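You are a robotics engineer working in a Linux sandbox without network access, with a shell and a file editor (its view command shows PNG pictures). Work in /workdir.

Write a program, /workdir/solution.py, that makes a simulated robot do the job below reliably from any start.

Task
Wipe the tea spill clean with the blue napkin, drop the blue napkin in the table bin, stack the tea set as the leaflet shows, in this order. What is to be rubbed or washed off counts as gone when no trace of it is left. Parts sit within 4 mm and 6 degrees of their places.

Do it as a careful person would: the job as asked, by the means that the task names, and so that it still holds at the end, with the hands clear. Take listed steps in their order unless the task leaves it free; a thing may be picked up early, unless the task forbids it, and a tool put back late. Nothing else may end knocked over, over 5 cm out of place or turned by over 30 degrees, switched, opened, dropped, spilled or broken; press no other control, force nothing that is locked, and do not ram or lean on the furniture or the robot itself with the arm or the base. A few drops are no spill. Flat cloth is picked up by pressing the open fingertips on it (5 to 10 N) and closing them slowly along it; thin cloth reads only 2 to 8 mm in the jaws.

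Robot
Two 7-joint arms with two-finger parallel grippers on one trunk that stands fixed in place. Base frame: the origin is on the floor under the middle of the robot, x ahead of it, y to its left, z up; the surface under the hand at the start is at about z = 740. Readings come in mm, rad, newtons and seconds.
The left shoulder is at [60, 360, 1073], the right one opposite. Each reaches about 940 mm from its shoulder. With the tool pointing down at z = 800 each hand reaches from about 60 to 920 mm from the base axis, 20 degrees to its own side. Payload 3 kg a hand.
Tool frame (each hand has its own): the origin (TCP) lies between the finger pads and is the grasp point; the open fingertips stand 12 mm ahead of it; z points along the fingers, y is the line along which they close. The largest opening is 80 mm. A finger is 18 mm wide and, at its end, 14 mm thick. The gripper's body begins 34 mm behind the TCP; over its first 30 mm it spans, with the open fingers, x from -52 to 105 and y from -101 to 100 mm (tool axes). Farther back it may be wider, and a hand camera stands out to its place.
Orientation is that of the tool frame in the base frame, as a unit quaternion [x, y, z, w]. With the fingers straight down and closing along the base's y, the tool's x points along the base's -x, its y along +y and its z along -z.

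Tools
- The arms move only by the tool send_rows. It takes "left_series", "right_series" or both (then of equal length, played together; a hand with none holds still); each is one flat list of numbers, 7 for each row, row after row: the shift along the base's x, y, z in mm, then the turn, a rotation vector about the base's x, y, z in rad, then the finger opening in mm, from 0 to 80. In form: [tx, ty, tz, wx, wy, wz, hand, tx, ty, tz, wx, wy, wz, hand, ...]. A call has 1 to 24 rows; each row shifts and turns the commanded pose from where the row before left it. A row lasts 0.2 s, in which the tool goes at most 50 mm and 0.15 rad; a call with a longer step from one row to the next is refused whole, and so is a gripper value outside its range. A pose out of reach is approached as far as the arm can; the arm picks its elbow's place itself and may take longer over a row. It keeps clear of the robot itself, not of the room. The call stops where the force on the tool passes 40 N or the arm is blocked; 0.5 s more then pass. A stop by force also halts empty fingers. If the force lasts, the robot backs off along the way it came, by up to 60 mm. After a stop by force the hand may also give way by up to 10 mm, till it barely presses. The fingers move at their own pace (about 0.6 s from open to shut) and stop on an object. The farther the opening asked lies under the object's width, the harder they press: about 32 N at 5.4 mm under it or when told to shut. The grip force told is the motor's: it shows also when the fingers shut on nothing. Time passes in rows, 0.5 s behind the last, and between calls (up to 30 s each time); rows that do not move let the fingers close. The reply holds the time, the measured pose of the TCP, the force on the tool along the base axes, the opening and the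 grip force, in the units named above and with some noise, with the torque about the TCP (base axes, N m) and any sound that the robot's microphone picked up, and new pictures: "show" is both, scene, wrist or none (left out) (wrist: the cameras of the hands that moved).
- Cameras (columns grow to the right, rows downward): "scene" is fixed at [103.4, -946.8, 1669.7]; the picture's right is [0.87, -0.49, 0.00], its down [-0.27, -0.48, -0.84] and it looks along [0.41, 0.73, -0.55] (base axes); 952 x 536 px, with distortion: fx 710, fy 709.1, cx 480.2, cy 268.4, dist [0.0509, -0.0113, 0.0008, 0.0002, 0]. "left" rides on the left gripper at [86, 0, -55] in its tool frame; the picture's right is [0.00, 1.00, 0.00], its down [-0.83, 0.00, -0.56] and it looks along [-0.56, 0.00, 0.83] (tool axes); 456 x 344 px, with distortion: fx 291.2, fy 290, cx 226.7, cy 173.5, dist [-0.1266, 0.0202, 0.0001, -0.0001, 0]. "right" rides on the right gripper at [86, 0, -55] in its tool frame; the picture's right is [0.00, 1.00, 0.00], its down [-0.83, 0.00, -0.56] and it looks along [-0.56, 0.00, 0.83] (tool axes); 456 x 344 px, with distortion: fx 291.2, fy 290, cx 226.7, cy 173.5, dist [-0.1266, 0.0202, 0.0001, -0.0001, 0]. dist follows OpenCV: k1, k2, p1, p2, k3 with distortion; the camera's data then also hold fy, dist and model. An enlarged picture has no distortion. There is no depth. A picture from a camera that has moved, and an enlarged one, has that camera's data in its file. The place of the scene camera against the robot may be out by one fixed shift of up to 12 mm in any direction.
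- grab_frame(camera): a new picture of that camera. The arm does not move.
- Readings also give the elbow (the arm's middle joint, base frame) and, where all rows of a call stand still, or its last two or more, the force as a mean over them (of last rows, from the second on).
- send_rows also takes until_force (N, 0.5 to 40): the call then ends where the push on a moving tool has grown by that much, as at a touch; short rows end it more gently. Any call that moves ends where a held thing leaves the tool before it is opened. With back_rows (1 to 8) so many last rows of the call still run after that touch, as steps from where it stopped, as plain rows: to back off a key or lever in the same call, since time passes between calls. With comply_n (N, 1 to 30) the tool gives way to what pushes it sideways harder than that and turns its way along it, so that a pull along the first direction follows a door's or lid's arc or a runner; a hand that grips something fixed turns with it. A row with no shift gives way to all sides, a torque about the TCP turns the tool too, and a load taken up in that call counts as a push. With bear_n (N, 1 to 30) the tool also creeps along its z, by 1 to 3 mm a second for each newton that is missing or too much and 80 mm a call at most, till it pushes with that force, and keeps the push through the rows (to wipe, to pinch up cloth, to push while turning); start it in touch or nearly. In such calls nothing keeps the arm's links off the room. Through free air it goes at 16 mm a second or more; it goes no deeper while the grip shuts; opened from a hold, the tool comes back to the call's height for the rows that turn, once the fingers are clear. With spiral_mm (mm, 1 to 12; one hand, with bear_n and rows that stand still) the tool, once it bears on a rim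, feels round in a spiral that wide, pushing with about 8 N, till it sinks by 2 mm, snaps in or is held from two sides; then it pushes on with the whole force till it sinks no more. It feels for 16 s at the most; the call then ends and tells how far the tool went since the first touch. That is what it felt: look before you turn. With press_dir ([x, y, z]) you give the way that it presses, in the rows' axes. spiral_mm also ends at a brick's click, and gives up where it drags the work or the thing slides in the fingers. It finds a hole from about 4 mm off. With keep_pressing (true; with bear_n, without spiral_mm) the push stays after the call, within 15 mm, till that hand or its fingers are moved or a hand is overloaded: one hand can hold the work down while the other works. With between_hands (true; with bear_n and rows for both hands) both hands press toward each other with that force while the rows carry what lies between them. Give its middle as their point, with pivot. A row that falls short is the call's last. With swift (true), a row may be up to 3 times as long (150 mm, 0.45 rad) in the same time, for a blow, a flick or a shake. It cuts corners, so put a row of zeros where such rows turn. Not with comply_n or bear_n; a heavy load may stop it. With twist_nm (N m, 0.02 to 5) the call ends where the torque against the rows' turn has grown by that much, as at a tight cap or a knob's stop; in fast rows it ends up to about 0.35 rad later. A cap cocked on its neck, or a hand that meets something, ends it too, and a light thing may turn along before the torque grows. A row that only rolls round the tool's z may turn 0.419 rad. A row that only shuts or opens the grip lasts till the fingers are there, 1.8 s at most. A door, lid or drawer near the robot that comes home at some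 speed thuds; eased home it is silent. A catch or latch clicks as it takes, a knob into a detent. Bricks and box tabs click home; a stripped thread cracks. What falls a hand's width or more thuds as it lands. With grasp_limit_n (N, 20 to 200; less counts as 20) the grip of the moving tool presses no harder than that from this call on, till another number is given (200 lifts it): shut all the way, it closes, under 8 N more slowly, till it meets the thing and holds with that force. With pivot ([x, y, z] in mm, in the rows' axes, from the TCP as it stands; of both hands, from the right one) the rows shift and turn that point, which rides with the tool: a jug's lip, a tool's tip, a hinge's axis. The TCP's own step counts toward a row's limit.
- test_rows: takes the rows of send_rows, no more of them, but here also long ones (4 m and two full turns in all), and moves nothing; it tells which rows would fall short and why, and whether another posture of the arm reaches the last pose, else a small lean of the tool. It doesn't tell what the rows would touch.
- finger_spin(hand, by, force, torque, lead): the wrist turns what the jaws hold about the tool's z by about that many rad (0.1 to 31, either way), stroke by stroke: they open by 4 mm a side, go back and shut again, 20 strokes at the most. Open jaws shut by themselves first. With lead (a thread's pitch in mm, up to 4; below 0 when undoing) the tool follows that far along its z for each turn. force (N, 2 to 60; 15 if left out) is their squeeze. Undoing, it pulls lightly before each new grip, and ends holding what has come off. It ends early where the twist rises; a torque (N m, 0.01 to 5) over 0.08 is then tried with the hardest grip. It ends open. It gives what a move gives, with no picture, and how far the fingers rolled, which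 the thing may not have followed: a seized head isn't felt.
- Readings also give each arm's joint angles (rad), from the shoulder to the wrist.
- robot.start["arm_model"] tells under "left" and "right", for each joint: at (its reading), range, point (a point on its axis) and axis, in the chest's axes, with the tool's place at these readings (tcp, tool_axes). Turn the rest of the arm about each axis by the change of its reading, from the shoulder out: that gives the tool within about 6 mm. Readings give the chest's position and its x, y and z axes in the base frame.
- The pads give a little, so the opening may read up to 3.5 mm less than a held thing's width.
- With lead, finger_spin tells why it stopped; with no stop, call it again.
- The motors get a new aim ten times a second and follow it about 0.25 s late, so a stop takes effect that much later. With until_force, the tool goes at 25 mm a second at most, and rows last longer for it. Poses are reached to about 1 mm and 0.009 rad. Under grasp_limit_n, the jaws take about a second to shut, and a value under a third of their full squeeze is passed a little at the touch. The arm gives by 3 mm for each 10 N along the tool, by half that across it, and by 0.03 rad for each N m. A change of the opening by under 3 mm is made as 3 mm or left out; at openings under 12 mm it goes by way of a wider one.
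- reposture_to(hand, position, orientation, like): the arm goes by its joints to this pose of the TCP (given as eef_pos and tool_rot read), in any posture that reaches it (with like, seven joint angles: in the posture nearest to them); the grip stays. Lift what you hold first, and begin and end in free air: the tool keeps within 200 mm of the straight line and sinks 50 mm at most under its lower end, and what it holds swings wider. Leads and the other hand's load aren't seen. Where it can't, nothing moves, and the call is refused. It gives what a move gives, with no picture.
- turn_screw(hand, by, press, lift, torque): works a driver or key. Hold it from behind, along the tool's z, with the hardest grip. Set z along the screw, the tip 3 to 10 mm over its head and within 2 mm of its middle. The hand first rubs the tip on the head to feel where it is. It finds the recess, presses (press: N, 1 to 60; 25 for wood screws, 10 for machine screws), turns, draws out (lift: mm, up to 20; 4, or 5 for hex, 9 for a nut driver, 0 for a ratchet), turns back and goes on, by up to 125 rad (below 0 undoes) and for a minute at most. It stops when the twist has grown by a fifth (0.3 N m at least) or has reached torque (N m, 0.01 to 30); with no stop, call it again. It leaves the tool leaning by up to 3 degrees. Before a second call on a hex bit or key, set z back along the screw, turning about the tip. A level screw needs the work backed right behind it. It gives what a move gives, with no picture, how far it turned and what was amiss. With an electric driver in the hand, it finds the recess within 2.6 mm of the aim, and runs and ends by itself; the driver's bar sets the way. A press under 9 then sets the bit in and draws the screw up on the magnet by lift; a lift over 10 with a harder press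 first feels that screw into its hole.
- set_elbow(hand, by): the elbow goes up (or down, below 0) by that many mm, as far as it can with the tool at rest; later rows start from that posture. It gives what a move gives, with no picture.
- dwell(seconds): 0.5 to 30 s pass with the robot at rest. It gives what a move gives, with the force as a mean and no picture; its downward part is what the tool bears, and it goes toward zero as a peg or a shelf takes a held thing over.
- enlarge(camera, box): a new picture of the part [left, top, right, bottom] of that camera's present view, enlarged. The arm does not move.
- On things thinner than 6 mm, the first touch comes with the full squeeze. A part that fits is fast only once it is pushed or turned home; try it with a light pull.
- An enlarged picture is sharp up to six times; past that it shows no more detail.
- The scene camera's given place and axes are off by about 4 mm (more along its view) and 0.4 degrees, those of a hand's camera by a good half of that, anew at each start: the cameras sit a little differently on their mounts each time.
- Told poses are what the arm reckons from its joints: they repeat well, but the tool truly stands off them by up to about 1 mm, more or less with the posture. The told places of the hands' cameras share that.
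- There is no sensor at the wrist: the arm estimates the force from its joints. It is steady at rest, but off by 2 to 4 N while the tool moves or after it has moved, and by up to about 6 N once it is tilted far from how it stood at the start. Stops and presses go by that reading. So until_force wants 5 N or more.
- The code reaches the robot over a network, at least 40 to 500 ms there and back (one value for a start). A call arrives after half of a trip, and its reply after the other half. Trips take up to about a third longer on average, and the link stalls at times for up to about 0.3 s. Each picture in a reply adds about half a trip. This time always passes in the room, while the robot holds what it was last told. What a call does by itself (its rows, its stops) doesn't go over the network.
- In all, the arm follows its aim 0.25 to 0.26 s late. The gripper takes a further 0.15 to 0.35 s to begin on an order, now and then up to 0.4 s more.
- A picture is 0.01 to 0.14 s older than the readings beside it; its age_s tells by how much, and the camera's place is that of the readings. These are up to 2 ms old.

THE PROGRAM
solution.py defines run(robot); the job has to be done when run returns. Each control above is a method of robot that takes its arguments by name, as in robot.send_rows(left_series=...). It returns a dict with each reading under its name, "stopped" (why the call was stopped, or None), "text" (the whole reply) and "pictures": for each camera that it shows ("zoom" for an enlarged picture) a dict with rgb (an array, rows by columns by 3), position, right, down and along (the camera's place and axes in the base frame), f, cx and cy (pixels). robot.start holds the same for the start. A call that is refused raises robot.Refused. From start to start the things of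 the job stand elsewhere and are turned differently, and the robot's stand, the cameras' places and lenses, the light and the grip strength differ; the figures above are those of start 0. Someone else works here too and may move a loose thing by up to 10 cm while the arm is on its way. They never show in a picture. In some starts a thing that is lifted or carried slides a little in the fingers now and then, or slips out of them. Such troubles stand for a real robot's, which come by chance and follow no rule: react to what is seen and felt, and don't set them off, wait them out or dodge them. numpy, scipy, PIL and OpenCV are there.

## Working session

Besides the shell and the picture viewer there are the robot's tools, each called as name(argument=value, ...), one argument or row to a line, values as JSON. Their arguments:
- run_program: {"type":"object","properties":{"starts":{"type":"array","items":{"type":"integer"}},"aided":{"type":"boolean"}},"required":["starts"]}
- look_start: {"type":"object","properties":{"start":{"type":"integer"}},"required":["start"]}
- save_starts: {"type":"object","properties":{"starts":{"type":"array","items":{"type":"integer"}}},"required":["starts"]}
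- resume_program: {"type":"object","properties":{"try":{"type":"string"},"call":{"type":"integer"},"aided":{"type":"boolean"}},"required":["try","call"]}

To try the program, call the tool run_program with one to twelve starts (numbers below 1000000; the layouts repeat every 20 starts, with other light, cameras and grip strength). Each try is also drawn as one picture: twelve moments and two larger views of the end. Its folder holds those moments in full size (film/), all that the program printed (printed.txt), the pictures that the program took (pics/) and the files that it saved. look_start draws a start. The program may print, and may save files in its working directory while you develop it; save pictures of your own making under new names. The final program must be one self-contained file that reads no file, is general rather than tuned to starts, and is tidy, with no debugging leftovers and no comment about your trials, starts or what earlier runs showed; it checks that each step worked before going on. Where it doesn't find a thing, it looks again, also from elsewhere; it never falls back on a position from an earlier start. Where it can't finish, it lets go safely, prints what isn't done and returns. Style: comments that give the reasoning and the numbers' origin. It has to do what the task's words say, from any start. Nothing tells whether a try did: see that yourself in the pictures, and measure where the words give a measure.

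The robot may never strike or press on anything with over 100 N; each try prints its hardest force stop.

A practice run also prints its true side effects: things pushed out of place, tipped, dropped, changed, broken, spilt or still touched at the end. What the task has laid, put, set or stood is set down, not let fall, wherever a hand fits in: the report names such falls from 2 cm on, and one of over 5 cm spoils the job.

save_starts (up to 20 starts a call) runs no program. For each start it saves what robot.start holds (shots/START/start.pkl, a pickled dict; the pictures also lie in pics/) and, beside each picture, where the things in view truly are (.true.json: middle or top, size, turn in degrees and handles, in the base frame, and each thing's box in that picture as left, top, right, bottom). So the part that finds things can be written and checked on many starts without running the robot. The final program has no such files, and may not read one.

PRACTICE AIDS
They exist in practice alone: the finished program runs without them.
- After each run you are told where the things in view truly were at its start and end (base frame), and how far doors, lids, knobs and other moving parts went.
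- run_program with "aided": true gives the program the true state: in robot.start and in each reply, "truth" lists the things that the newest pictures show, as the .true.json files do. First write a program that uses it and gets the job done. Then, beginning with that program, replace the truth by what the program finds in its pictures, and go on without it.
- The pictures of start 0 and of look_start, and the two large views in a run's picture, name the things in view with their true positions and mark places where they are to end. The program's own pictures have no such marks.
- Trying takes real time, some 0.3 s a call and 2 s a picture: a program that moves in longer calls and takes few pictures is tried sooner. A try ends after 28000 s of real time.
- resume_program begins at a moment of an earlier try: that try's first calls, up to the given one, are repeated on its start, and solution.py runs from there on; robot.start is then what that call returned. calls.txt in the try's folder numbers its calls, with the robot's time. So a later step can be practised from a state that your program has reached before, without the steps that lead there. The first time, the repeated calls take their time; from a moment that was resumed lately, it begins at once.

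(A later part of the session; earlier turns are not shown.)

```bash
cd /workdir && sed -n 1,560p solution.py
```

```text
"""Wipe the tea spill with the blue napkin, drop the napkin in the bin, stack the tea set.

Things are found by fitting their shapes to the edges in the hand cameras' pictures: roughly in a
survey from above, then exactly from close by, just before each grip and after each placing. What
stands on or near the spill is set aside first; the block that the napkin rests on is put back.
Each step checks its own result. After any trouble the hands are emptied, the table is surveyed
afresh and the step is tried again.
"""
from collections import Counter, namedtuple
from contextlib import suppress
from copy import copy
from itertools import product

import cv2
import numpy as np
from scipy import ndimage
from scipy.optimize import least_squares
from scipy.spatial import cKDTree
from scipy.spatial.transform import Rotation

TABLE = 740.0  # height of the table top, from the task sheet
UP = np.array([0.0, 0.0, 1.0])
DEG = np.pi / 180


class Trouble(Exception):
    """A step did not go as planned. It may be worth another attempt."""


# ---------------------------------------------------------------- geometry

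def turn(vector):
    return Rotation.from_rotvec(vector).as_matrix()


def turn_of(matrix):
    return Rotation.from_matrix(matrix).as_rotvec()


def heading(angle):
    """The level unit vector(s) at that angle from the x axis."""
    return np.stack([np.cos(angle), np.sin(angle), np.zeros_like(angle)], -1)


def bearing(vector):
    return np.arctan2(vector[1], vector[0])


def wrap(angle, period=2 * np.pi):
    return (angle + period / 2) % period - period / 2


def norm(vectors):
    return np.linalg.norm(vectors, axis=-1)


def unit(vectors):
    return vectors / np.maximum(norm(vectors), 1e-9)[..., None]


def along(line, step):
    """Points about `step` apart on a polyline, and the segment that each lies on."""
    points, segments = [], []
    for a, b in zip(line[:-1], line[1:]):
        count = max(1, round(norm(b - a) / step))
        points += [a + (b - a) * (k + 0.5) / count for k in range(count)]
        segments += [b - a] * count
    return np.array(points), np.array(segments)


def grid(span, step):
    """Level shifts of up to `span` each way."""
    steps = np.arange(-span, span + 0.01, step)
    return np.array([(x, y, 0.0) for x, y in product(steps, steps)])


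def circle(radius, z):
    """Points and tangents of a level circle round the z axis."""
    angles = np.linspace(0, 2 * np.pi, 64 if radius > 15 else 24, endpoint=False)
    return radius * heading(angles) + z * UP, heading(angles + np.pi / 2)


class Pose:
    """A place and three axes (the columns of `rot`) in the base frame."""

    def __init__(self, pos, rot):
        self.pos, self.rot = np.array(pos, float), rot

    @property
    def yaw(self):
        return bearing(self.rot[:, 1]) - np.pi / 2  # by the y axis, which a tool keeps level

    @property
    def tilt(self):
        return np.arccos(min(1.0, abs(self.rot[2, 2])))

    def to_base(self, points):
        return points @ self.rot.T + self.pos

    def to_own(self, points):
        return (points - self.pos) @ self.rot

    def at(self, pos, rot):
        twin = copy(self)
        twin.pos, twin.rot = np.array(pos, float), rot
        return twin

    def moved(self, shift=(0, 0, 0), spin=(0, 0, 0)):
        return self.at(self.pos + shift, turn(spin) @ self.rot)

    def at_height(self, z):
        return self.at((*self.pos[:2], z), self.rot)

    def carried(self, start, end):
        """Where this comes to if it rides with something that goes from `start` to `end`."""
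        return self.at(end.to_base(start.to_own(self.pos)), end.rot @ start.rot.T @ self.rot)


def tool(pos, yaw, lean=0.0):
    """A tool pose with the fingers down, leaning toward `yaw` and closing square to it.

    The camera looks that way too, from behind the fingers.
    """
    return Pose(pos, turn(yaw * UP) @ turn((0, np.pi - lean, 0)))


# ------------------------------------------------------------------ shapes
# A shape stands on z = 0 of its own frame. It tells which edges show from a viewpoint (to fit
# it to a picture), how deep a point lies in it (what it hides) and its skin (what to keep off).

class Turned:
    """A body of revolution, with tubes in its x-z plane for handle (+x) and spout."""

    def __init__(self, profile, mouth=None, tubes=()):
        self.profile = np.array(profile, float)  # (radius, z) from the foot up
        self.mouth = mouth  # inner radius at the top
        self.tubes = [np.array(tube, float) for tube in tubes]  # (x, z, radius)
        self.radius, self.height = self.profile.max(0)
        self.period = 2 * np.pi if tubes else 0  # the turn after which it looks the same
        self.beads = np.vstack([along(tube, 4)[0] for tube in self.tubes] + [np.zeros((0, 3))])
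        self.centres = np.insert(self.beads[:, :2], 1, 0, axis=1)
        self.skin = np.vstack(
            [circle(r, z)[0][::2] for r, z in [*along(self.profile, 12)[0], *self.profile[[0, -1]]]]
            + [self.centres + self.beads[:, 2:] * side for side in np.r_[np.eye(3), -np.eye(3)]])
        widest = self.profile[self.profile[:, 0] == self.radius][-1]
        second = (mouth, self.height) if mouth else widest
        self.marks = [circle(*self.profile[-1]), circle(*second)]  # level edges to find it by

    def depth(self, points):
        z = points[..., 2]
        wall = np.interp(z, self.profile[:, 1], self.profile[:, 0]) - norm(points[..., :2])
        depth = np.minimum(wall, np.minimum(z, self.height - z))
        if self.tubes:
            near = abs(points[..., 1]) < self.beads[:, 2].max()
            inside = self.beads[:, 2] - norm(points[near][:, None] - self.centres)
            depth[near] = np.maximum(depth[near], inside.max(1))
        return depth

    def edges(self, eye):
        found = [circle(self.mouth, self.height)] if self.mouth else []
        slopes = unit(np.diff(np.vstack([(0, 0), self.profile, (0, self.height)]), axis=0))
        for corner, below, above in zip(self.profile, slopes[:-1], slopes[1:]):
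            # A sharp convex corner always shows, a blunt one only where it is the outline.
            points, tangents = circle(*corner)
            outward, sight = np.cross(tangents, UP), eye - points
            faces = [((s[1] * outward - s[0] * UP) * sight).sum(1) > 0 for s in (below, above)]
            bend = wrap(bearing(above) - bearing(below))
            shown = (bend > 60 * DEG) | (bend > 0) & (faces[0] != faces[1])
            found.append((points[shown], tangents[shown]))
        # The outline of each cone of the wall: where its normal is square to the line of sight.
        (r, z), (dr, dz) = (a.T for a in along(self.profile, 3))
        cosine = (r + (eye[2] - z) * dr / np.maximum(dz, 1e-6)) / max(norm(eye[:2]), 1e-6)
        shown = abs(cosine) < 1
        for side in (-1, 1):
            outward = heading(bearing(eye) + side * np.arccos(cosine[shown]))
            found.append((outward * r[shown, None] + UP * z[shown, None],
                          unit(outward * dr[shown, None] + UP * dz[shown, None])))
            for tube in self.tubes:
                beads, steps = along(tube, 2.5)
                centres, tangents = (np.insert(a[:, :2], 1, 0, axis=1) for a in (beads, steps))
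                across = unit(np.cross(tangents, eye - centres))
                found.append((centres + side * beads[:, 2:] * across, unit(tangents)))
        return tuple(np.vstack(part) for part in zip(*found))


class Slab:
    """A plate with rounded corners. With `sag`, its top arches down to both y sides."""

    def __init__(self, length, width, height, corner, sag=0.0, disc=None):
        self.half = np.array([length, width]) / 2
        self.height, self.corner, self.sag = height, corner, sag
        self.radius = norm(self.half - corner) + corner
        self.period = np.pi / 2 if length == width else np.pi
        ways = heading((np.arange(4)[:, None] + np.linspace(0.01, 0.99, 4)).ravel() * np.pi / 2)
        corners = np.sign(ways[:, :2]) * (self.half - corner) + corner * ways[:, :2]
        flat, steps = along(np.vstack([corners, corners[0]]), 4)
        outline = self.on_top(flat), unit(self.on_top(flat + 0.01 * steps) - self.on_top(flat))
        self.marks = [outline, circle(disc, height)] if disc else [outline]
        self.skin = np.vstack([outline[0], outline[0] * (1, 1, 0 if sag == 0 else 1),
                               *(self.on_top(flat[::2] * share) for share in (0.6, 0.2))])

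    def top(self, y):
        return self.height - self.sag * (y / self.half[1]) ** 2

    def on_top(self, flat):
        return np.c_[flat, self.top(flat[:, 1])]

    def depth(self, points):
        beyond = abs(points[..., :2]) - (self.half - self.corner)
        side = self.corner - norm(np.maximum(beyond, 0)) - np.minimum(beyond.max(-1), 0)
        z = points[..., 2]
        return np.minimum(side, np.minimum(z, self.top(points[..., 1]) - z))

    def edges(self, eye):
        return tuple(np.vstack(part) for part in zip(*self.marks))


def handle(root, reach, low, high, bend=12.0, radius=4.2):
    """The centre line of a C-shaped handle."""
    arc = [(reach - bend + bend * np.sin(a), bend - bend * np.cos(a))
           for a in np.linspace(0, np.pi / 2, 4)]
    line = [(root, high), *[(x, high - z) for x, z in arc],
            *[(x, low + z) for x, z in arc[::-1]], (root, low)]
    return [(x, z, radius) for x, z in line]


# The things' own dimensions in mm, measured on close-up pictures of them.
SHAPES = {
    "trivet": Slab(155.6, 155.6, 7, corner=14, disc=54),
    "cup": Turned([(35, 0), (40.7, 12.5), (40.6, 66)], 36.4, [handle(41, 68.2, 16, 52)]),
    "teapot": Turned([(30, 0), (34, 3), (34, 8), (40, 8), (46.6, 17), (47.5, 34), (44.8, 54),
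                      (31.5, 68.5), (31.6, 74)], 27.5,
                     [handle(47, 74, 20.8, 55.3),
                      [(-47, 32, 9), (-63.5, 39, 8), (-77.3, 68, 4.7)]]),
    "strainer": Turned([(21, 0), (26.5, 7), (26.5, 52), (30.6, 52), (30.6, 62)], 24.1),
    "lid": Turned([(19, 0), (22.5, 3), (22.5, 9), (31.8, 9), (31.8, 10.8), (7, 18), (8.5, 20.5),
                   (8.5, 30.7), (6, 33)]),
    "bin": Turned([(83.5, 0), (87.5, 100)]),
    "napkin": Slab(110, 105.5, 24.2, corner=1, sag=14.5),  # as it lies draped over its block
    "block": Slab(80, 45, 18, corner=3),  # up to where its edges round off
}


class Thing(Pose):
    """A shape at a place; `pos` is the middle of its foot."""

    def __init__(self, name, pos, rot=np.eye(3)):
        super().__init__(pos, rot)
        self.name, self.shape = name, SHAPES[name]

    @property
    def skin(self):
        return self.to_base(self.shape.skin)

    def hides(self, points, eye, margin=-0.4):
        """Whether it, grown by `margin`, stands between each point and the eye.

        The default shrinks it a little, so that it does not hide its own outline.
        """
        points, eye = self.to_own(points), self.to_own(eye)
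        middle = self.shape.height / 2 * UP
        size = norm(self.shape.skin - middle).max() + abs(margin)
        rays = unit(eye - points)
        nearest = ((middle - points) * rays).sum(1)
        close = norm(points + rays * np.maximum(nearest, 0)[:, None] - middle) < size
        steps = np.maximum(nearest[close, None] + np.arange(-size, size, 3.0), 0)
        hidden = np.zeros(len(points), bool)
        hidden[close] = (self.shape.depth(
            points[close, None] + rays[close, None] * steps[..., None]) > -margin).any(1)
        return hidden


def gripper_boxes(opening):
    """The gripper as boxes (low and high corner, tool frame); the first four are the fingers.

    Sizes are from the task sheet, split up after a side view of the gripper.
    """
    w = opening / 2
    return np.array([
        [(-9, w, -9), (9, w + 14, 12)], [(-9, -w - 14, -9), (9, -w, 12)],
        [(-11, w + 7, -34), (11, w + 26, -9)], [(-11, -w - 26, -34), (11, -w - 7, -9)],
        [(-19, -101, -60), (19, 101, -34)],  # palm
        [(-32, -104, -110), (32, 104, -60)],
        [(68, -18, -90), (110, 18, -42)],  # camera
        [(-53, -15, -88), (-26, 15, -34)],  # fitting opposite the camera
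        [(-60, -60, -300), (60, 60, -110)],  # wrist
    ], float)


def gripper_corners(pose, opening):
    """The corners of each of those boxes, in the base frame."""
    return [pose.to_base(np.array(list(product(*box.T)))) for box in gripper_boxes(opening)]


def pad_edges(side):
    """Points and tangents of the straight edges of one black pad, wide open, in the tool frame."""
    lines = np.array([[(9, 0.5, 10.3), (9, 7, 10.3)], [(9, 8.9, 8), (9, 8.9, -3)],
                      [(7, 8.3, -3.8), (-9, 8.3, -3.8)], [(-9.9, 7.5, -3.8), (-9.9, 2, -3.8)]])
    parts = [along((line + (0, 40, 0)) * (1, side, 1), 0.5) for line in lines]
    return [np.vstack(part) for part in zip(*parts)]


# ---------------------------------------------------------------- pictures

def sample(image, uv):
    """The image's values at pixel places given in an array of any shape (..., 2)."""
    flat = uv.reshape(-1, 2).astype(np.float32)
    rows = np.pad(flat, ((0, 1024 - len(flat) % 1024), (0, 0))).reshape(-1, 1024, 2)
    values = cv2.remap(image, rows, None, cv2.INTER_LINEAR, borderMode=cv2.BORDER_CONSTANT)
    return values.reshape(-1, *image.shape[2:])[:len(flat)].reshape(uv.shape[:-1] + image.shape[2:])


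class Camera:
    """A hand camera at one moment.

    `mount` is the shift and turn (camera axes) by which it sits off its told pose. All pictures
    of a hand share that array, so calibrating it corrects the earlier pictures too.
    """

    def __init__(self, data, mount):
        self.told_axes = np.array([data["right"], data["down"], data["along"]]).T
        self.told_eye = np.array(data["position"])
        self.focal = np.array([data["f"], data.get("fy", data["f"])])
        self.centre = np.array([data["cx"], data["cy"]]) - 0.5  # told from the pixel's corner
        self.dist = np.array(data.get("dist", np.zeros(5)), float)
        self.size = np.array(data["rgb"].shape[1::-1])
        self.mount = mount

    @property
    def axes(self):
        return self.told_axes @ turn(self.mount[3:])

    @property
    def eye(self):
        return self.told_eye + self.told_axes @ self.mount[:3]

    def project(self, points):
        local = (points - self.eye) @ self.axes
        x, y = (np.clip(local[..., k] / np.maximum(local[..., 2], 1e-3), -1.5, 1.5) for k in (0, 1))
        k1, k2, p1, p2, k3 = self.dist
        r2 = x * x + y * y
        gain = 1 + r2 * (k1 + r2 * (k2 + r2 * k3)) + 2 * (p1 * y + p2 * x)
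        return np.stack([x * gain + p2 * r2, y * gain + p1 * r2], -1) * self.focal + self.centre

    def pixels_per_mm(self, point):
        return self.focal[0] / max((point - self.eye) @ self.axes[:, 2], 30.0)


def tones_of(rgb):
    """Brightness, red against green and yellow against blue. They are logarithms, so that edges
    feel neither exposure nor colour cast; 20 levels are added to quieten the grain in the dark."""
    red, green, blue = np.log(np.float32(rgb) + 20).transpose(2, 0, 1)
    return np.dstack([(red + green + blue) / 3, red - green, (red + green) / 2 - blue])


class View(Camera):
    """A picture. `screens` are sets of points whose hulls hide part of it."""

    def __init__(self, data, mount, screens=()):
        super().__init__(data, mount)
        self.rgb = np.ascontiguousarray(data["rgb"])
        # Colour counts double: the glaze differs from the table in tint more than in brightness.
        self.smooth = cv2.GaussianBlur(tones_of(self.rgb) * np.float32([1, 2, 2]), (0, 0), 0.9)
        self.slopes = [cv2.Sobel(self.smooth, -1, 1 - k, k, scale=1 / 8) for k in (0, 1)]
        # Most of any picture is smooth, so its median slope tells the grain.
        self.grain = max(2.5 * np.median(norm(np.dstack(self.slopes))), 0.008)
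        self.clear = self.mask_off(screens)
        self.white = np.median(self.rgb[self.clear > 0], 0)  # the table top's colour

    def balance(self, ground, things):
        """Take the table top's colour at these points, as the picture may be half floor."""
        ground = ground[self.shows(ground, things)]
        if len(ground) > 1000:
            self.white = np.median(sample(self.rgb, self.project(ground)), 0)

    def mask_off(self, screens):
        """A picture that is 0 on and near the hull of each set of points, and 1 elsewhere."""
        hulls = np.zeros(self.rgb.shape[:2], np.uint8)
        for points in screens:
            cv2.fillConvexPoly(hulls, cv2.convexHull(np.int32(self.project(points))), 1)
        return np.float32(ndimage.binary_erosion(hulls == 0, iterations=4))

    def shows(self, points, things=()):
        """Whether each point is in the picture and clear of the things' outlines."""
        clear = self.clear * self.mask_off(thing.skin for thing in things) if things else self.clear
        return sample(clear, self.project(points)) > 0.5

    def tones_at(self, points, things=()):
        """The tones at the points against the table's, and whether each shows past the things."""
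        uv, grey = self.project(points), np.full((1, 1, 3), self.white.mean())
        tones = cv2.GaussianBlur(tones_of(self.rgb * grey / self.white) - tones_of(grey), (0, 0), 1)
        return *np.moveaxis(sample(tones, uv), -1, 0), self.shows(points, things)

    def edge_at(self, uv, normals):
        """The slope across the normals, and how like an edge that is: 1 for a clear edge,
        -1 for one that crosses it, 0 on average in plain or patterned places."""
        gx, gy = (sample(slope, uv) for slope in self.slopes)
        nx, ny = normals[..., :1], normals[..., 1:]
        across, lengthwise = ((gx * nx + gy * ny) ** 2).sum(-1), ((gx * ny - gy * nx) ** 2).sum(-1)
        likeness = (across - lengthwise) / (across + lengthwise + self.grain ** 2)
        return np.sqrt(across), likeness * sample(self.clear, uv)

    def trace(self, points, tangents):
        """Where edge points fall in the picture, and their normals there."""
        uv = self.project(points)
        return uv, unit(self.project(points + 0.1 * tangents) - uv)[..., ::-1] * (1, -1)

    def outline(self, thing, others=()):
        """The thing's edge points and tangents that should show here, in the base frame."""
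        points, tangents = thing.shape.edges(thing.to_own(self.eye))
        points, tangents = thing.to_base(points), tangents @ thing.rot.T
        shown = self.shows(points)
        for body in [thing, *(other for other in others if other.name != thing.name)]:
            shown[shown] = ~body.hides(points[shown], self.eye)
        return points[shown], tangents[shown]

    def match(self, thing, others, reach):
        """Pair the thing's edge points with the picture's edges within `reach` mm.

        Gives the points (own frame), normals, edge pixels and weights (0: no edge there).
        """
        points, tangents = self.outline(thing, others)
        uv, normals = self.trace(points, tangents)
        span = max(reach * self.pixels_per_mm(thing.pos), 1.5)
        steps = np.arange(-np.ceil(2 * span) - 1, np.ceil(2 * span) + 2) / 2
        slope, likeness = self.edge_at(uv[:, None] + steps[:, None] * normals[:, None],
                                       normals[:, None])
        before, here, after = slope[:, :-2], slope[:, 1:-1], slope[:, 2:]
        weight = np.where((here >= before) & (here > after) & (likeness[:, 1:-1] > 0.35),
                          likeness[:, 1:-1], 0)
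        offset = steps[1:-1] + 0.25 * (after - before) / np.maximum(2 * here - before - after, 1e-9)
        merit = weight * np.sqrt(here) * np.exp(-(steps[1:-1] / span) ** 2)
        best = np.arange(len(uv)), merit.argmax(1)
        offset = np.where(weight[best] > 0, offset[best], 0)
        return thing.to_own(points), normals, uv + offset[:, None] * normals, weight[best]


# ------------------------------------------------- fitting shapes to pictures

SEEN = 0.58  # the least support of a real thing; stray edges alone give up to about 0.5
# How far a fit may shift (mm) and turn (rad) a thing, as standard deviations in base axes.
STANDING = np.array([10, 10, 0, 0, 0, 0.3])
CLOSE = np.array([10, 10, 1.5, 0, 0, 0.3])  # from close by, a picture tells the height as well
HELD = np.array([1, 1, 1, 0.01, 0.01, 0.03])
MOUNT = np.array([2.5, 2.5, 3.5, 0.004, 0.004, 0.004])  # the task sheet's mounting error


def slide(thing, views, others, span, step):
    """The thing shifted, by up to `span` mm each way, to where its edges show best."""
    shifts = grid(span, step)
    score = -1e-3 * norm(shifts)
    for view in views:
        points, tangents = (a[::2] for a in view.outline(thing, others))
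        normals = view.trace(points, tangents)[1]
        score += view.edge_at(view.project(points + shifts[:, None]), normals)[1].sum(1)
    return thing.moved(shifts[score.argmax()])


def swivel(thing, views, others, span, step=3 * DEG):
    """The thing turned about its axis, by up to `span` each way, to where its edges show best."""
    def score(candidate):
        # An edge that should show and doesn't counts against a turn; a hidden one is neutral.
        return sum((view.edge_at(*view.trace(*view.outline(candidate, others)))[1] - 0.25).sum()
                   for view in views)
    if not thing.shape.period:
        return thing
    turned = [thing.moved(spin=angle * thing.rot[:, 2]) for angle in np.arange(-span, span, step)]
    return max(turned, key=score)


def refine(thing, views, others, freedom=STANDING, reaches=(1.5, 1.0, 0.7)):
    """Draw the thing's outline onto the nearby edges, looking less far each round."""
    def placed(scaled):
        change = np.zeros(6)
        change[freedom > 0] = scaled * freedom[freedom > 0]
        return thing.moved(change[:3], change[3:])

    def misfit(scaled):
        body = placed(scaled)
        gaps = np.concatenate([
            ((view.project(body.to_base(points)) - edge) * normals).sum(1) * weight
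            for view, (points, normals, edge, weight) in zip(views, matches)])
        # Gaps beyond a pixel count little (Cauchy loss): shadows and glints are edges too.
        return np.r_[np.sign(gaps) * np.sqrt(np.log1p(gaps ** 2)), scaled]

    freedom = freedom * (1, 1, 1, 1, 1, thing.shape.period > 0)
    best = np.zeros(np.count_nonzero(freedom))
    for reach in reaches:
        matches = [view.match(placed(best), others, reach) for view in views]
        best = least_squares(misfit, best, method="lm", max_nfev=60).x
    return placed(best)


def calibrate(views, pads):
    """Set a camera's mount by its own finger pads, one in each view. Tells whether they showed.

    Two spots in the picture fix the camera's shift and roll. Pitch and yaw stay open, but
    their 0.2 degrees come to under 0.5 mm within a hand's breadth of the fingers.
    """
    def misfit(scaled):
        views[0].mount[:] = scaled * MOUNT
        told = [view.project(points).mean(0) for view, (points, _) in zip(views, pads)]
        return np.r_[10 * np.ravel(np.subtract(told, seen)), scaled]

    for span, step in ((8, 0.2), (1.4, 0.07), (0.3, 0.015)):  # mm
        seen, shares = [], []
        for view, pad in zip(views, pads):
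            uv, normals = view.trace(*pad)
            shifts = grid(span, step)[:, :2] * view.pixels_per_mm(pad[0][0])
            slope, likeness = view.edge_at(uv + shifts[:, None], normals)
            best = (np.sqrt(slope) * likeness).sum(1).argmax()
            seen.append(uv.mean(0) + shifts[best])
            shares.append(likeness[best].mean())
        misfit(least_squares(misfit, np.zeros(6)).x)
    return min(shares)


def support(thing, views, others=()):
    """The share of the thing's expected edge points at which the pictures do show an edge.

    Twenty missing points are added, so that a mere glimpse cannot score well.
    """
    weights = np.concatenate([view.match(thing, others, 0.7)[3] for view in views] + [np.zeros(20)])
    return np.mean(weights > 0)


# ----------------------------------------------------------- finding things

CELL = 2.0  # mm
# A chart of the table top, wider than the arms reach.
CHART = np.stack(np.meshgrid(np.arange(400, 1100, CELL), np.arange(-700, 700, CELL), TABLE,
                             indexing="ij"), -1)[:, :, 0]


def cells(points):
    """The chart indices of the cells under the points."""
    index = np.int32(np.round((points - CHART[0, 0])[..., :2] / CELL))
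    return tuple(np.moveaxis(np.clip(index, 0, np.subtract(CHART.shape[:2], 1)), -1, 0))


def edge_chart(views, height):
    """The pictures' edges cast onto a level plane: only those at that height coincide.

    An edge is a complex number at twice its normal's angle, so that its sign does not matter.
    """
    total, count = 0, 0.5
    for view in views:
        uv = view.project(CHART + height * UP)
        flat, seen = sample(view.smooth, uv), sample(view.clear, uv)
        slope = np.gradient(flat, axis=0) + 1j * np.gradient(flat, axis=1)
        total += seen * (slope ** 2).sum(2) / ((abs(slope) ** 2).sum(2) + (1.5 * view.grain) ** 2)
        count += seen
    return total / count


def guesses(name, views, count=5):
    """The places on the table where the shape's level outlines match the pictures best."""
    shape = SHAPES[name]
    spectra = {z: np.fft.fft2(edge_chart(views, z)) for z in {p[0, 2] for p, _ in shape.marks}}
    angles = np.arange(0, shape.period, 3 * DEG) if isinstance(shape, Slab) else [0]
```

```bash
cd /workdir && sed -n 560,1080p solution.py
```

```text
    angles = np.arange(0, shape.period, 3 * DEG) if isinstance(shape, Slab) else [0]
    rots = [turn(angle * UP) for angle in angles]
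    scores = []
    for rot in rots:
        spectrum = 0
        for points, tangents in shape.marks:
            stamp = np.zeros(CHART.shape[:2], complex)
            np.add.at(stamp, tuple(np.int32(np.round(-(rot @ points.T)[:2] / CELL))),
                      -np.exp(-2j * bearing(rot @ tangents.T)))
            spectrum += np.fft.fft2(stamp) * spectra[points[0, 2]]
        scores.append(np.float32(np.fft.ifft2(spectrum).real))
    best = np.max(scores, 0)
    peaks = np.argwhere(best == ndimage.maximum_filter(best, 15))
    return [Thing(name, CHART[i, j], rots[np.argmax([score[i, j] for score in scores])])
            for i, j in peaks[np.argsort(-best[tuple(peaks.T)])[:count]]]


def confirm(thing, views, others):
    """The thing fitted to far pictures, or None if they do not show it about there.

    Each picture is judged by a fit of its own, since they disagree by a few millimetres.
    """
    views = [view for view in views if view.shows(thing.skin).mean() > 0.6]
    fits = [refine(slide(thing, [view], others, 4, 1), [view], others) for view in views]
    shares = [support(fit, [view], others) for fit, view in zip(fits, views)]
    if not views or np.mean(sorted(shares)[-2:]) < SEEN:
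        return None
    return refine(fits[np.argmax(shares)], views, others, reaches=(3, 2))


def find(name, views, others):
    """The thing where it stands on the table, or None."""
    for guess in guesses(name, views, 3):
        if isinstance(guess.shape, Turned):
            nearest = sorted(views, key=lambda view: norm(view.eye - guess.pos))[:2]
            guess = swivel(guess, nearest, others, np.pi)
        if thing := confirm(guess, views, others):
            return thing
    return None


def largest_patch(weights):
    """The connected patch of non-zero cells that weighs most."""
    labels, count = ndimage.label(weights)
    return labels == 1 + np.argmax(ndimage.sum(weights, labels, np.arange(1, count + 2)))


def inset(mask):
    """How far each cell lies inside the mask, in mm."""
    return CELL * ndimage.distance_transform_edt(mask)


def spanned(mask):
    """The cells within the convex hull of a mask."""
    mask = np.uint8(mask)
    return cv2.fillConvexPoly(mask, cv2.convexHull(cv2.findNonZero(mask)), 1) > 0


def covered(points):
    """The cells that have a point over them."""
    mask = np.zeros(CHART.shape[:2], bool)
    mask[cells(points)] = True
    return mask


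def blue_at(view, points):
    """1 where a point looks like the napkin, -1 where it doesn't, 0 where it is out of view.

    The napkin reads about -0.2 in red and -0.35 in yellow; ask for half of that. In the bin's
    shade its brightness falls to -0.5, that of the black bin to -1.5.
    """
    light, red, yellow, shown = view.tones_at(points)
    return shown * np.where((red < -0.06) & (red + yellow < -0.28) & (light > -1), 1, -1)


def blue_share(view, points):
    votes = blue_at(view, points)
    return (votes > 0).sum() / max(np.count_nonzero(votes), 1)


def is_tea(red, yellow, share):
    """Tea reads about 0.2 in red and 0.45 in yellow; ask for that hue and a share of that depth."""
    return (red + yellow > share * 0.65) & (yellow > red) & (yellow < 4 * red)


def bare_table(views):
    """The chart cells that show the plain table top: smooth, untinted and all of a piece."""
    bare = False
    for view in views:
        light, red, yellow, shown = view.tones_at(CHART)
        smooth = norm(np.dstack(np.gradient(light))) < 0.025  # a soft shadow's edge is half that
        plain = shown & smooth & (np.hypot(red, yellow) < 0.12)
        # Going 6 mm in and out again cuts off what hangs on by a thread, like white paper.
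        bare |= inset(~largest_patch(inset(plain) > 6)) <= 6
    return bare


def find_napkin(views, region):
    """The napkin in that part of the chart or None, and whether it lies smooth over its block."""
    votes = sum(blue_at(view, CHART + 12 * UP) for view in views)
    patch = CHART[largest_patch(region * np.maximum(votes, 0))]
    if len(patch) * CELL ** 2 < 1500:  # crumpled, it still covers twice that
        return None, False
    angle = cv2.minAreaRect(np.float32(patch[:, :2]))[2] * DEG
    lays = [Thing("napkin", patch.mean(0), turn((angle + a) * UP)) for a in (0, np.pi / 2)]
    fits = [fit for lay in lays if (fit := confirm(lay, views, ()))]
    return max(fits, key=lambda fit: support(fit, views), default=lays[0]), bool(fits)


class Table:
    """What is known of the table top apart from the things of the job."""

    def __init__(self, views, bare, things):
        sights = [view.tones_at(CHART, things) for view in views]
        in_view = np.any([view.shows(CHART) for view in views], 0)
        hidden = in_view & ~np.any([shown for *_, shown in sights], 0)
        free = inset(inset(~(bare | hidden)) <= 16) > 16  # closed over the things' shadows
        self.ground, self.room = CHART[bare], inset(free)
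        # What has table all round it is flat. What runs on out of sight behind the table's free
        # part stands up, as the leaflet does, which rises by 2 mm for each 1 mm that it leans back.
        flat = ndimage.binary_fill_holes(free)
        behind = np.maximum.accumulate(flat) & ~flat
        upright = ndimage.binary_propagation(behind & covered(CHART[-1]), mask=behind)
        self.skyline = TABLE + upright * (30 + 2 * inset(~flat))
        # A stain on the table shows at the same place from everywhere; the leaflet's browns don't.
        votes = sum(shown * np.where(is_tea(red, yellow, 0.5), 1, -1)
                    for _, red, yellow, shown in sights)
        self.tea = CHART[largest_patch(np.maximum(votes, 0) * (inset(flat) > 40) * ~bare)]

    def headroom(self, points):
        """About how near the points come to what stands up; its slope halves the height over it."""
        under = self.skyline[cells(points)]
        return ((points[:, 2] - under)[under > TABLE] / 2).min(initial=100)


def traces(view, patch, things):
    """The points of a fine square of table points at which a close picture shows tea."""
    _, red, yellow, shown = view.tones_at(patch, things)
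    if not shown.any():
        raise Trouble("can't see the place of the spill")
    tea = shown & is_tea(red - np.median(red[shown]), yellow - np.median(yellow[shown]), 0.25)
    return patch[ndimage.binary_opening(tea)]


# -------------------------------------------------------------------- arms

CRUISE = TABLE + 220  # an empty hand at this height clears the finished stack (175 mm) by 30 mm
OPEN = 80.0
TOUCH = 8.0  # N: twice the error of the force reading while the arm moves


class Arm:
    """One arm with its gripper and camera."""

    def __init__(self, robot, name):
        self.robot, self.name = robot, name
        self.side = 1 if name == "left" else -1
        self.reading = robot.start
        self.shoulder = np.add(robot.start["chest position"], (60, 360 * self.side, 0))
        self.mount = np.zeros(6)
        self.calibrated = False
        self.opening = OPEN  # as last asked for
        self.load = None  # what it holds: the thing, and the tool's pose when it was there

    @property
    def pose(self):
        return Pose(self.reading[self.name + "_eef_pos"],
                    Rotation.from_quat(self.reading[self.name + "_tool_rot"]).as_matrix())

    @property
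    def width(self):
        return self.reading[self.name + "_gripper_width"]

    @property
    def held(self):
        thing, pose = self.load
        return thing.carried(pose, self.pose)

    def azimuth(self, point):
        return bearing(point - self.shoulder)

    def roll(self, pose):
        """About how far the last joint is from the middle of its range of 164 degrees each way."""
        return wrap(pose.yaw - self.azimuth(pose.pos) + self.side * 45 * DEG)

    def spare_reach(self, pose):
        """By the arm's model, the wrist lies 207 mm behind the TCP and 88 mm aside, and at most
        719 mm from the shoulder."""
        shoulder = pose.to_own(self.shoulder)
        return 719 - np.hypot(norm(shoulder[:2]) - 88, shoulder[2] + 207)

    def strain(self, pose):
        """A cost that grows toward the arm's limits and is infinite close to them."""
        reach, roll = self.spare_reach(pose), abs(self.roll(pose)) / DEG
        if reach < 12 or roll > 140:
            return np.inf
        return max(0, 40 - reach) / 15 + (roll / 110) ** 4

    def rows(self, start, goal, shares):
        """Rows through the given shares of the way, turning the way that the last joint allows."""
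        def tilt(pose):
            return turn_of(pose.rot @ tool(pose.pos, pose.yaw).rot.T)

        spin = self.roll(goal) - self.roll(start) + self.azimuth(goal.pos) - self.azimuth(start.pos)
        # An empty hand keeps its lean while it turns. With a load the lean turns along, which
        # keeps the load upright.
        swing = spin * UP * (self.load is not None)
        rows, last = [], start
        for share in shares:
            lean = (1 - share) * tilt(start) + share * turn(-swing) @ tilt(goal)
            pose = tool(start.pos + share * (goal.pos - start.pos), start.yaw + share * spin)
            pose = pose.moved(spin=turn(share * swing) @ lean)
            rows.append([*(pose.pos - last.pos), *turn_of(pose.rot @ last.rot.T), self.opening])
            last = pose
        return rows

    def series(self, rows):
        return {self.name + "_series": [float(value) for row in rows for value in row]}

    def can_follow(self, poses):
        """Ask the robot whether the arm gets through these poses from where it is."""
        rows = [row for start, goal in zip([self.pose, *poses], poses)
                for row in self.rows(start, goal, (1 / 3, 2 / 3, 1))]
        return "fall short" not in self.robot.test_rows(**self.series(rows))["text"]

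    def send(self, rows, **options):
        """Play rows. Tells whether an expected touch ended them; any other stop is trouble."""
        for first in range(0, len(rows), 24):
            self.reading = self.robot.send_rows(**self.series(rows[first:first + 24]), **options)
            if stop := self.reading["stopped"]:
                if "as was asked" in stop:
                    return True
                if "left the tool" in stop:
                    self.load = None
                raise Trouble(stop)
        return False

    def move(self, goal, step=45.0):
        """Go straight to a pose, easing in and out, by at most `step` mm a row."""
        whole = np.array(self.rows(self.pose, goal, np.arange(1, 9) / 8))
        # A row may go 50 mm or turn 0.15 rad, so a radian counts as 330 mm.
        length = 8 * max(norm(whole[:, :3]).max(), 330 * norm(whole[:, 3:6]).max())
        count = int(np.ceil(length / (step if self.load is None else min(step, 30)))) + 2
        speeds = np.minimum(np.minimum(np.arange(count), np.arange(count)[::-1]) + 0.5, 2)
        self.send(self.rows(self.pose, goal, np.cumsum(speeds) / speeds.sum()))
        if norm(goal.pos - self.pose.pos) > 12 or norm(turn_of(goal.rot @ self.pose.rot.T)) > 0.1:
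            raise Trouble(f"the {self.name} arm fell short of {goal.pos.round()}")

    def settle(self, goal):
        """Go to a pose and make up for what the arm misses it by."""
        self.move(goal)
        self.send(self.rows(self.pose, goal, [1]))

    def travel(self, goal, height=CRUISE):
        """Go to a pose by way of a height that clears what lies between."""
        if self.pose.pos[2] < height - 3:
            self.move(self.pose.at_height(height))
        if goal.pos[2] < height - 3:
            self.move(goal.at_height(height))
        self.settle(goal)

    def park(self):
        """Wait beside the table's front edge, where the other arm never has to go."""
        goal = tool(self.shoulder + (350, 160 * self.side, 0), 0)
        if norm(self.pose.pos - goal.pos) > 20:
            self.travel(goal)

    def lower(self, z, step):
        """Go down to that height by `step` mm a row. Tells whether a touch came first."""
        drop = self.pose.pos[2] - z
        count = int(np.ceil(drop / step))
        return count > 0 and self.send([[0, 0, -drop / count, 0, 0, 0, self.opening]] * count,
                                       until_force=TOUCH)

    def ease_up(self, z):
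        """Rise to that height by light pulls, as cloth may snag. Tells whether the hand is free."""
        for _ in range(5):
            rise = z - self.pose.pos[2]
            count = int(np.ceil(rise / 5))
            with suppress(Trouble):  # 25 N and the late stop stay under the robot's limit of 40 N
                self.send([[0, 0, rise / count, 0, 0, 0, self.opening]] * count, until_force=25)
            if self.pose.pos[2] > z - 5:
                return True
        return False

    def fingers(self, opening):
        self.opening = opening
        self.send([[0] * 6 + [opening]] * 2)

    def look(self, at=None, masked=True):
        """A picture; with points to look at, enlarged to those."""
        data = self.robot.grab_frame(camera=self.name)["pictures"][self.name]
        if at is not None:
            camera = Camera(data, self.mount)
            uv = np.clip(camera.project(at), 25, camera.size - 25)
            box = [int(edge) for edge in (*uv.min(0) - 25, *uv.max(0) + 25)]
            data = self.robot.enlarge(camera=self.name, box=box)["pictures"]["zoom"]
        return View(data, self.mount, gripper_corners(self.pose, self.width)[:4] if masked else ())

    def calibrate(self):
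        pose = self.pose
        pads = [(pose.to_base(points), tangents @ pose.rot.T)
                for points, tangents in map(pad_edges, (-1, 1))]
        views = [self.look(points, masked=False) for points, _ in pads]
        self.calibrated = calibrate(views, pads) > SEEN
        if not self.calibrated:
            self.mount[:] = 0


# ------------------------------------------------------------------ the job

YAWS = np.arange(0, 360, 15) * DEG
# How each thing is held: the TCP's height over its foot, the openings to come in and to hold
# with, the width that the fingers then read, and the turns that the hand may have against it.
Grip = namedtuple("Grip", "height enter hold width turns")
GRIPS = {
    # The vessels are held by fingers spread in the mouth, which centres them and keeps them level;
    # outside they are too wide or too sloped. Only the straight fingertips go in. 3 mm past the
    # wall press with about 10 N, far over their weight; much more and they jump when let go.
    # A handle square to the fingers' line would tip them about that line.
    "cup": Grip(65, 28, 43, 41.5, YAWS[abs(np.sin(YAWS)) > 0.6]),
    "teapot": Grip(73, 14, 27, 25.5, YAWS[abs(np.sin(YAWS)) > 0.1]),
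    "strainer": Grip(61, 6, 17.5, 15.5, YAWS),
    "lid": Grip(31.5, 44, 0, 16.5, YAWS),  # by its knob
    "block": Grip(17, OPEN, 0, 46, (0, np.pi)),  # across its width, also through the napkin
}
# The leaflet: each part, what it sits on, and how high its foot is over the foot of that.
STACK = {"cup": ("trivet", 7), "teapot": ("cup", 57), "strainer": ("teapot", 22),
         "lid": ("strainer", 53.5)}
LEANS = np.arange(-21, 29, 7) * DEG  # leaning outward adds 3.5 mm of reach a degree
DETOUR = 6.0  # the cost of splitting a move in two: a little more than leaning by 21 degrees
SLIDE = 13.0  # the depth of the grips: a load that slides further is lost
CLOTH = 0.8  # shut fingers read more than this with cloth in them; the task sheet gives 2 to 8 mm
ATTEMPTS = 6  # for each step; after a trouble the hands draw back and all is looked for afresh

# A way to move a thing: the arm, its tool poses at both ends, and where the thing then stands.
Plan = namedtuple("Plan", "cost arm pick place goal")


def gap_to_gripper(points, pose, opening):
    """How near the gripper at that pose comes to any of the points."""
    local = pose.to_own(points[norm((points - pose.pos)[:, :2]) < 220])[:, None]
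    low, high = gripper_boxes(opening).transpose(1, 0, 2)
    return norm(local - np.clip(local, low, high)).min(initial=100)


def cheapest(options, failure):
    """The option whose cost, its first item, is least. It is trouble if none is possible."""
    possible = [option for option in options if option[0] < np.inf]
    if not possible:
        raise Trouble(failure)
    return min(possible, key=lambda option: option[0])


def hover(pose):
    """From here the camera sees what the pose is aimed at; the fingers clear any tea thing."""
    return pose.at_height(max(pose.pos[2] + 45, TABLE + 105))


class Job:
    """What is known of the table, and the steps of the task."""

    def __init__(self, robot):
        self.arms = [Arm(robot, "left"), Arm(robot, "right")]
        self.things = {}  # where each was last seen standing
        self.table = None
        self.in_doubt = True  # whether the table has to be surveyed before the next step
        self.draped = False  # whether the napkin lies on its block
        self.failed_pinches = 0
        self.caught_side = 1  # the finger (by the tool's y) that the napkin last caught on
        self.block_home = None  # where the block belongs, once it has been moved
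        self.tea = np.zeros((0, 3))  # all the places where tea has been seen
        self.placings = Counter()  # how often each part has been set on the stack

    def others(self, *names):
        """The things but for those named; one that is carried counts where it is now."""
        held = {arm.held.name: arm.held for arm in self.arms if arm.load}
        return [held.get(name, thing) for name, thing in self.things.items() if name not in names]

    def note(self, thing):
        """Record where a thing stands. The block and a napkin draped over it go together."""
        self.things[thing.name] = thing
        if self.draped and thing.name in ("block", "napkin"):
            for name in ("block", "napkin"):
                self.things[name] = Thing(name, thing.pos, thing.rot)

    def parts_on(self, name):
        """The parts that are stacked on a thing, from the bottom up."""
        for part, (base, height) in STACK.items():
            if base == name and {part, base} <= set(self.things):
                if norm(self.things[part].pos - self.things[base].pos - height * UP) < 25:
                    return [part, *self.parts_on(part)]
        return []

    def use(self, arm):
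        """One arm works at a time."""
        for other in self.arms:
            if other is not arm:
                other.park()
        return arm

    def nearest_arm(self, point):
        free = [arm for arm in self.arms if arm.load is None]
        return min(free, key=lambda arm: norm(point - arm.shoulder))

    # ---- looking

    def survey(self):
        """Find everything. What does not show at first is looked for from further places."""
        views = []
        for stations in ([(570, 100, 0), (570, 320, 0)],
                         [(680, 40, -40), (700, 300, 0), (600, 480, 15)]):
            for arm, (x, y, yaw) in product(self.arms, stations):
                pose = tool((x, y * arm.side, TABLE + 340), yaw * arm.side * DEG, -5 * DEG)
                self.use(arm).travel(pose)
                if not arm.calibrated:
                    arm.calibrate()
                views.append(arm.look())
            missing = self.take_stock(views)
            missing += [arm.name + " finger pads" for arm in self.arms if not arm.calibrated]
            if not missing:
                return
        raise Trouble("can't see the " + ", ".join(missing))

    def take_stock(self, views):
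        """Update the things from far pictures. Gives the names of those that do not show."""
        needed = ["bin", "trivet", *STACK]
        for name in needed:
            self.locate(name, views)
        missing = [name for name in needed if name not in self.things]
        if len(missing) > 3:
            return missing
        ground = CHART[inset(~spanned(covered(self.obstacles()))) < 40]  # round the things is table
        for view in views:
            view.balance(ground, self.others())
        bare = bare_table(views)
        self.locate_napkin(views, bare)
        self.table = Table(views, bare, self.others())
        return missing

    def locate(self, name, views):
        """Keep what closer looks have told, if the thing or a part on it still shows there."""
        for part in [name, *self.parts_on(name)]:
            known = self.things.get(part)
            seen = known and confirm(known, views, self.others(part))
            if seen and norm(seen.skin - known.skin).max() < 7:  # far pictures err by 5 mm
                return
        self.things.pop(name, None)
        thing, trivet = find(name, views, self.others()), self.things.get("trivet")
        if thing and trivet and trivet.shape.depth(trivet.to_own(thing.pos + 3 * UP)) > 0:
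            thing = thing.moved(trivet.shape.height * UP)
        if not thing and trivet and name in STACK and STACK[name][0] in self.things:
            thing = confirm(self.seat(name), views, self.others())  # it may have dropped in
        if thing:
            self.things[name] = thing

    def locate_napkin(self, views, bare):
        region = spanned(bare)
        if "bin" in self.things:
            region &= norm(CHART - self.things["bin"].pos) > SHAPES["bin"].radius
        napkin, smooth = find_napkin(views, region)
        block = self.things.get("block")
        # Fingers that have carried the block leave the napkin creased, but still on it.
        creased = self.draped and napkin and not smooth and norm(napkin.pos - block.pos) < 15
        self.draped = bool(smooth or creased)
        self.things.pop("napkin", None)
        if napkin:
            self.note(block if creased else napkin)
        if not self.draped:
            self.locate("block", views)

    def look_down(self, point, height, zoom=None):
        """A picture of a point by a free hand, from that high over it and a little this side."""
        arm = self.use(self.nearest_arm(point))
        yaw = arm.azimuth(point)
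        poses = [tool(point + height * UP - back * heading(yaw), yaw) for back in range(0, 600, 20)]
        arm.travel(next(pose for pose in poses if arm.spare_reach(pose) > 20))
        return arm.look(zoom)

    def measure(self, view, name, span=8):
        """Correct a thing's pose by a close picture. Tells whether it shows within `span` mm."""
        thing, others = self.things[name], self.others(name)
        thing = swivel(slide(thing, [view], others, span, 0.7), [view], others, 15 * DEG, 1.5 * DEG)
        thing = refine(thing, [view], others, CLOSE)
        if support(thing, [view], others) < SEEN:
            return False
        self.note(thing)
        return True

    def inspect(self, view, name):
        """The thing as a close picture shows it."""
        if name == "napkin" or name == "block" and self.draped:
            view.balance(self.table.ground, self.others())
            # A creased napkin has no outline to go by, but its middle must be blue all over.
            middle = self.things["napkin"].pos + grid(16, CELL) + (24 if self.draped else 8) * UP
            seen = self.draped and self.measure(view, "napkin") or blue_share(view, middle) > 0.9
        else:
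            seen = self.measure(view, name)
        if not seen:
            raise Trouble(f"the {name} is not where it should be")
        return self.things[name]

    # ---- planning

    def obstacles(self, *ignored):
        """The skin of all other things. A napkin on its block goes with the block."""
        if "block" in ignored and self.draped:
            ignored += ("napkin",)
        return np.vstack([thing.skin for thing in self.others(*ignored)])

    def cost(self, arm, pose, opening, obstacles):
        """How awkward a tool pose is; infinite if out of reach or within 8 mm of an obstacle."""
        cost = arm.strain(pose)
        if cost == np.inf or arm.spare_reach(pose.at_height(CRUISE + 20)) < 5:
            return np.inf
        gap = min(gap_to_gripper(obstacles, pose, opening),
                  self.table.headroom(np.vstack(gripper_corners(pose, opening))))
        return cost + max(0, 30 - gap) / 8 if gap > 8 else np.inf

    def holds(self, arm, thing, lean):
        """The cost and the tool's pose for each turn of the hand round the thing."""
```

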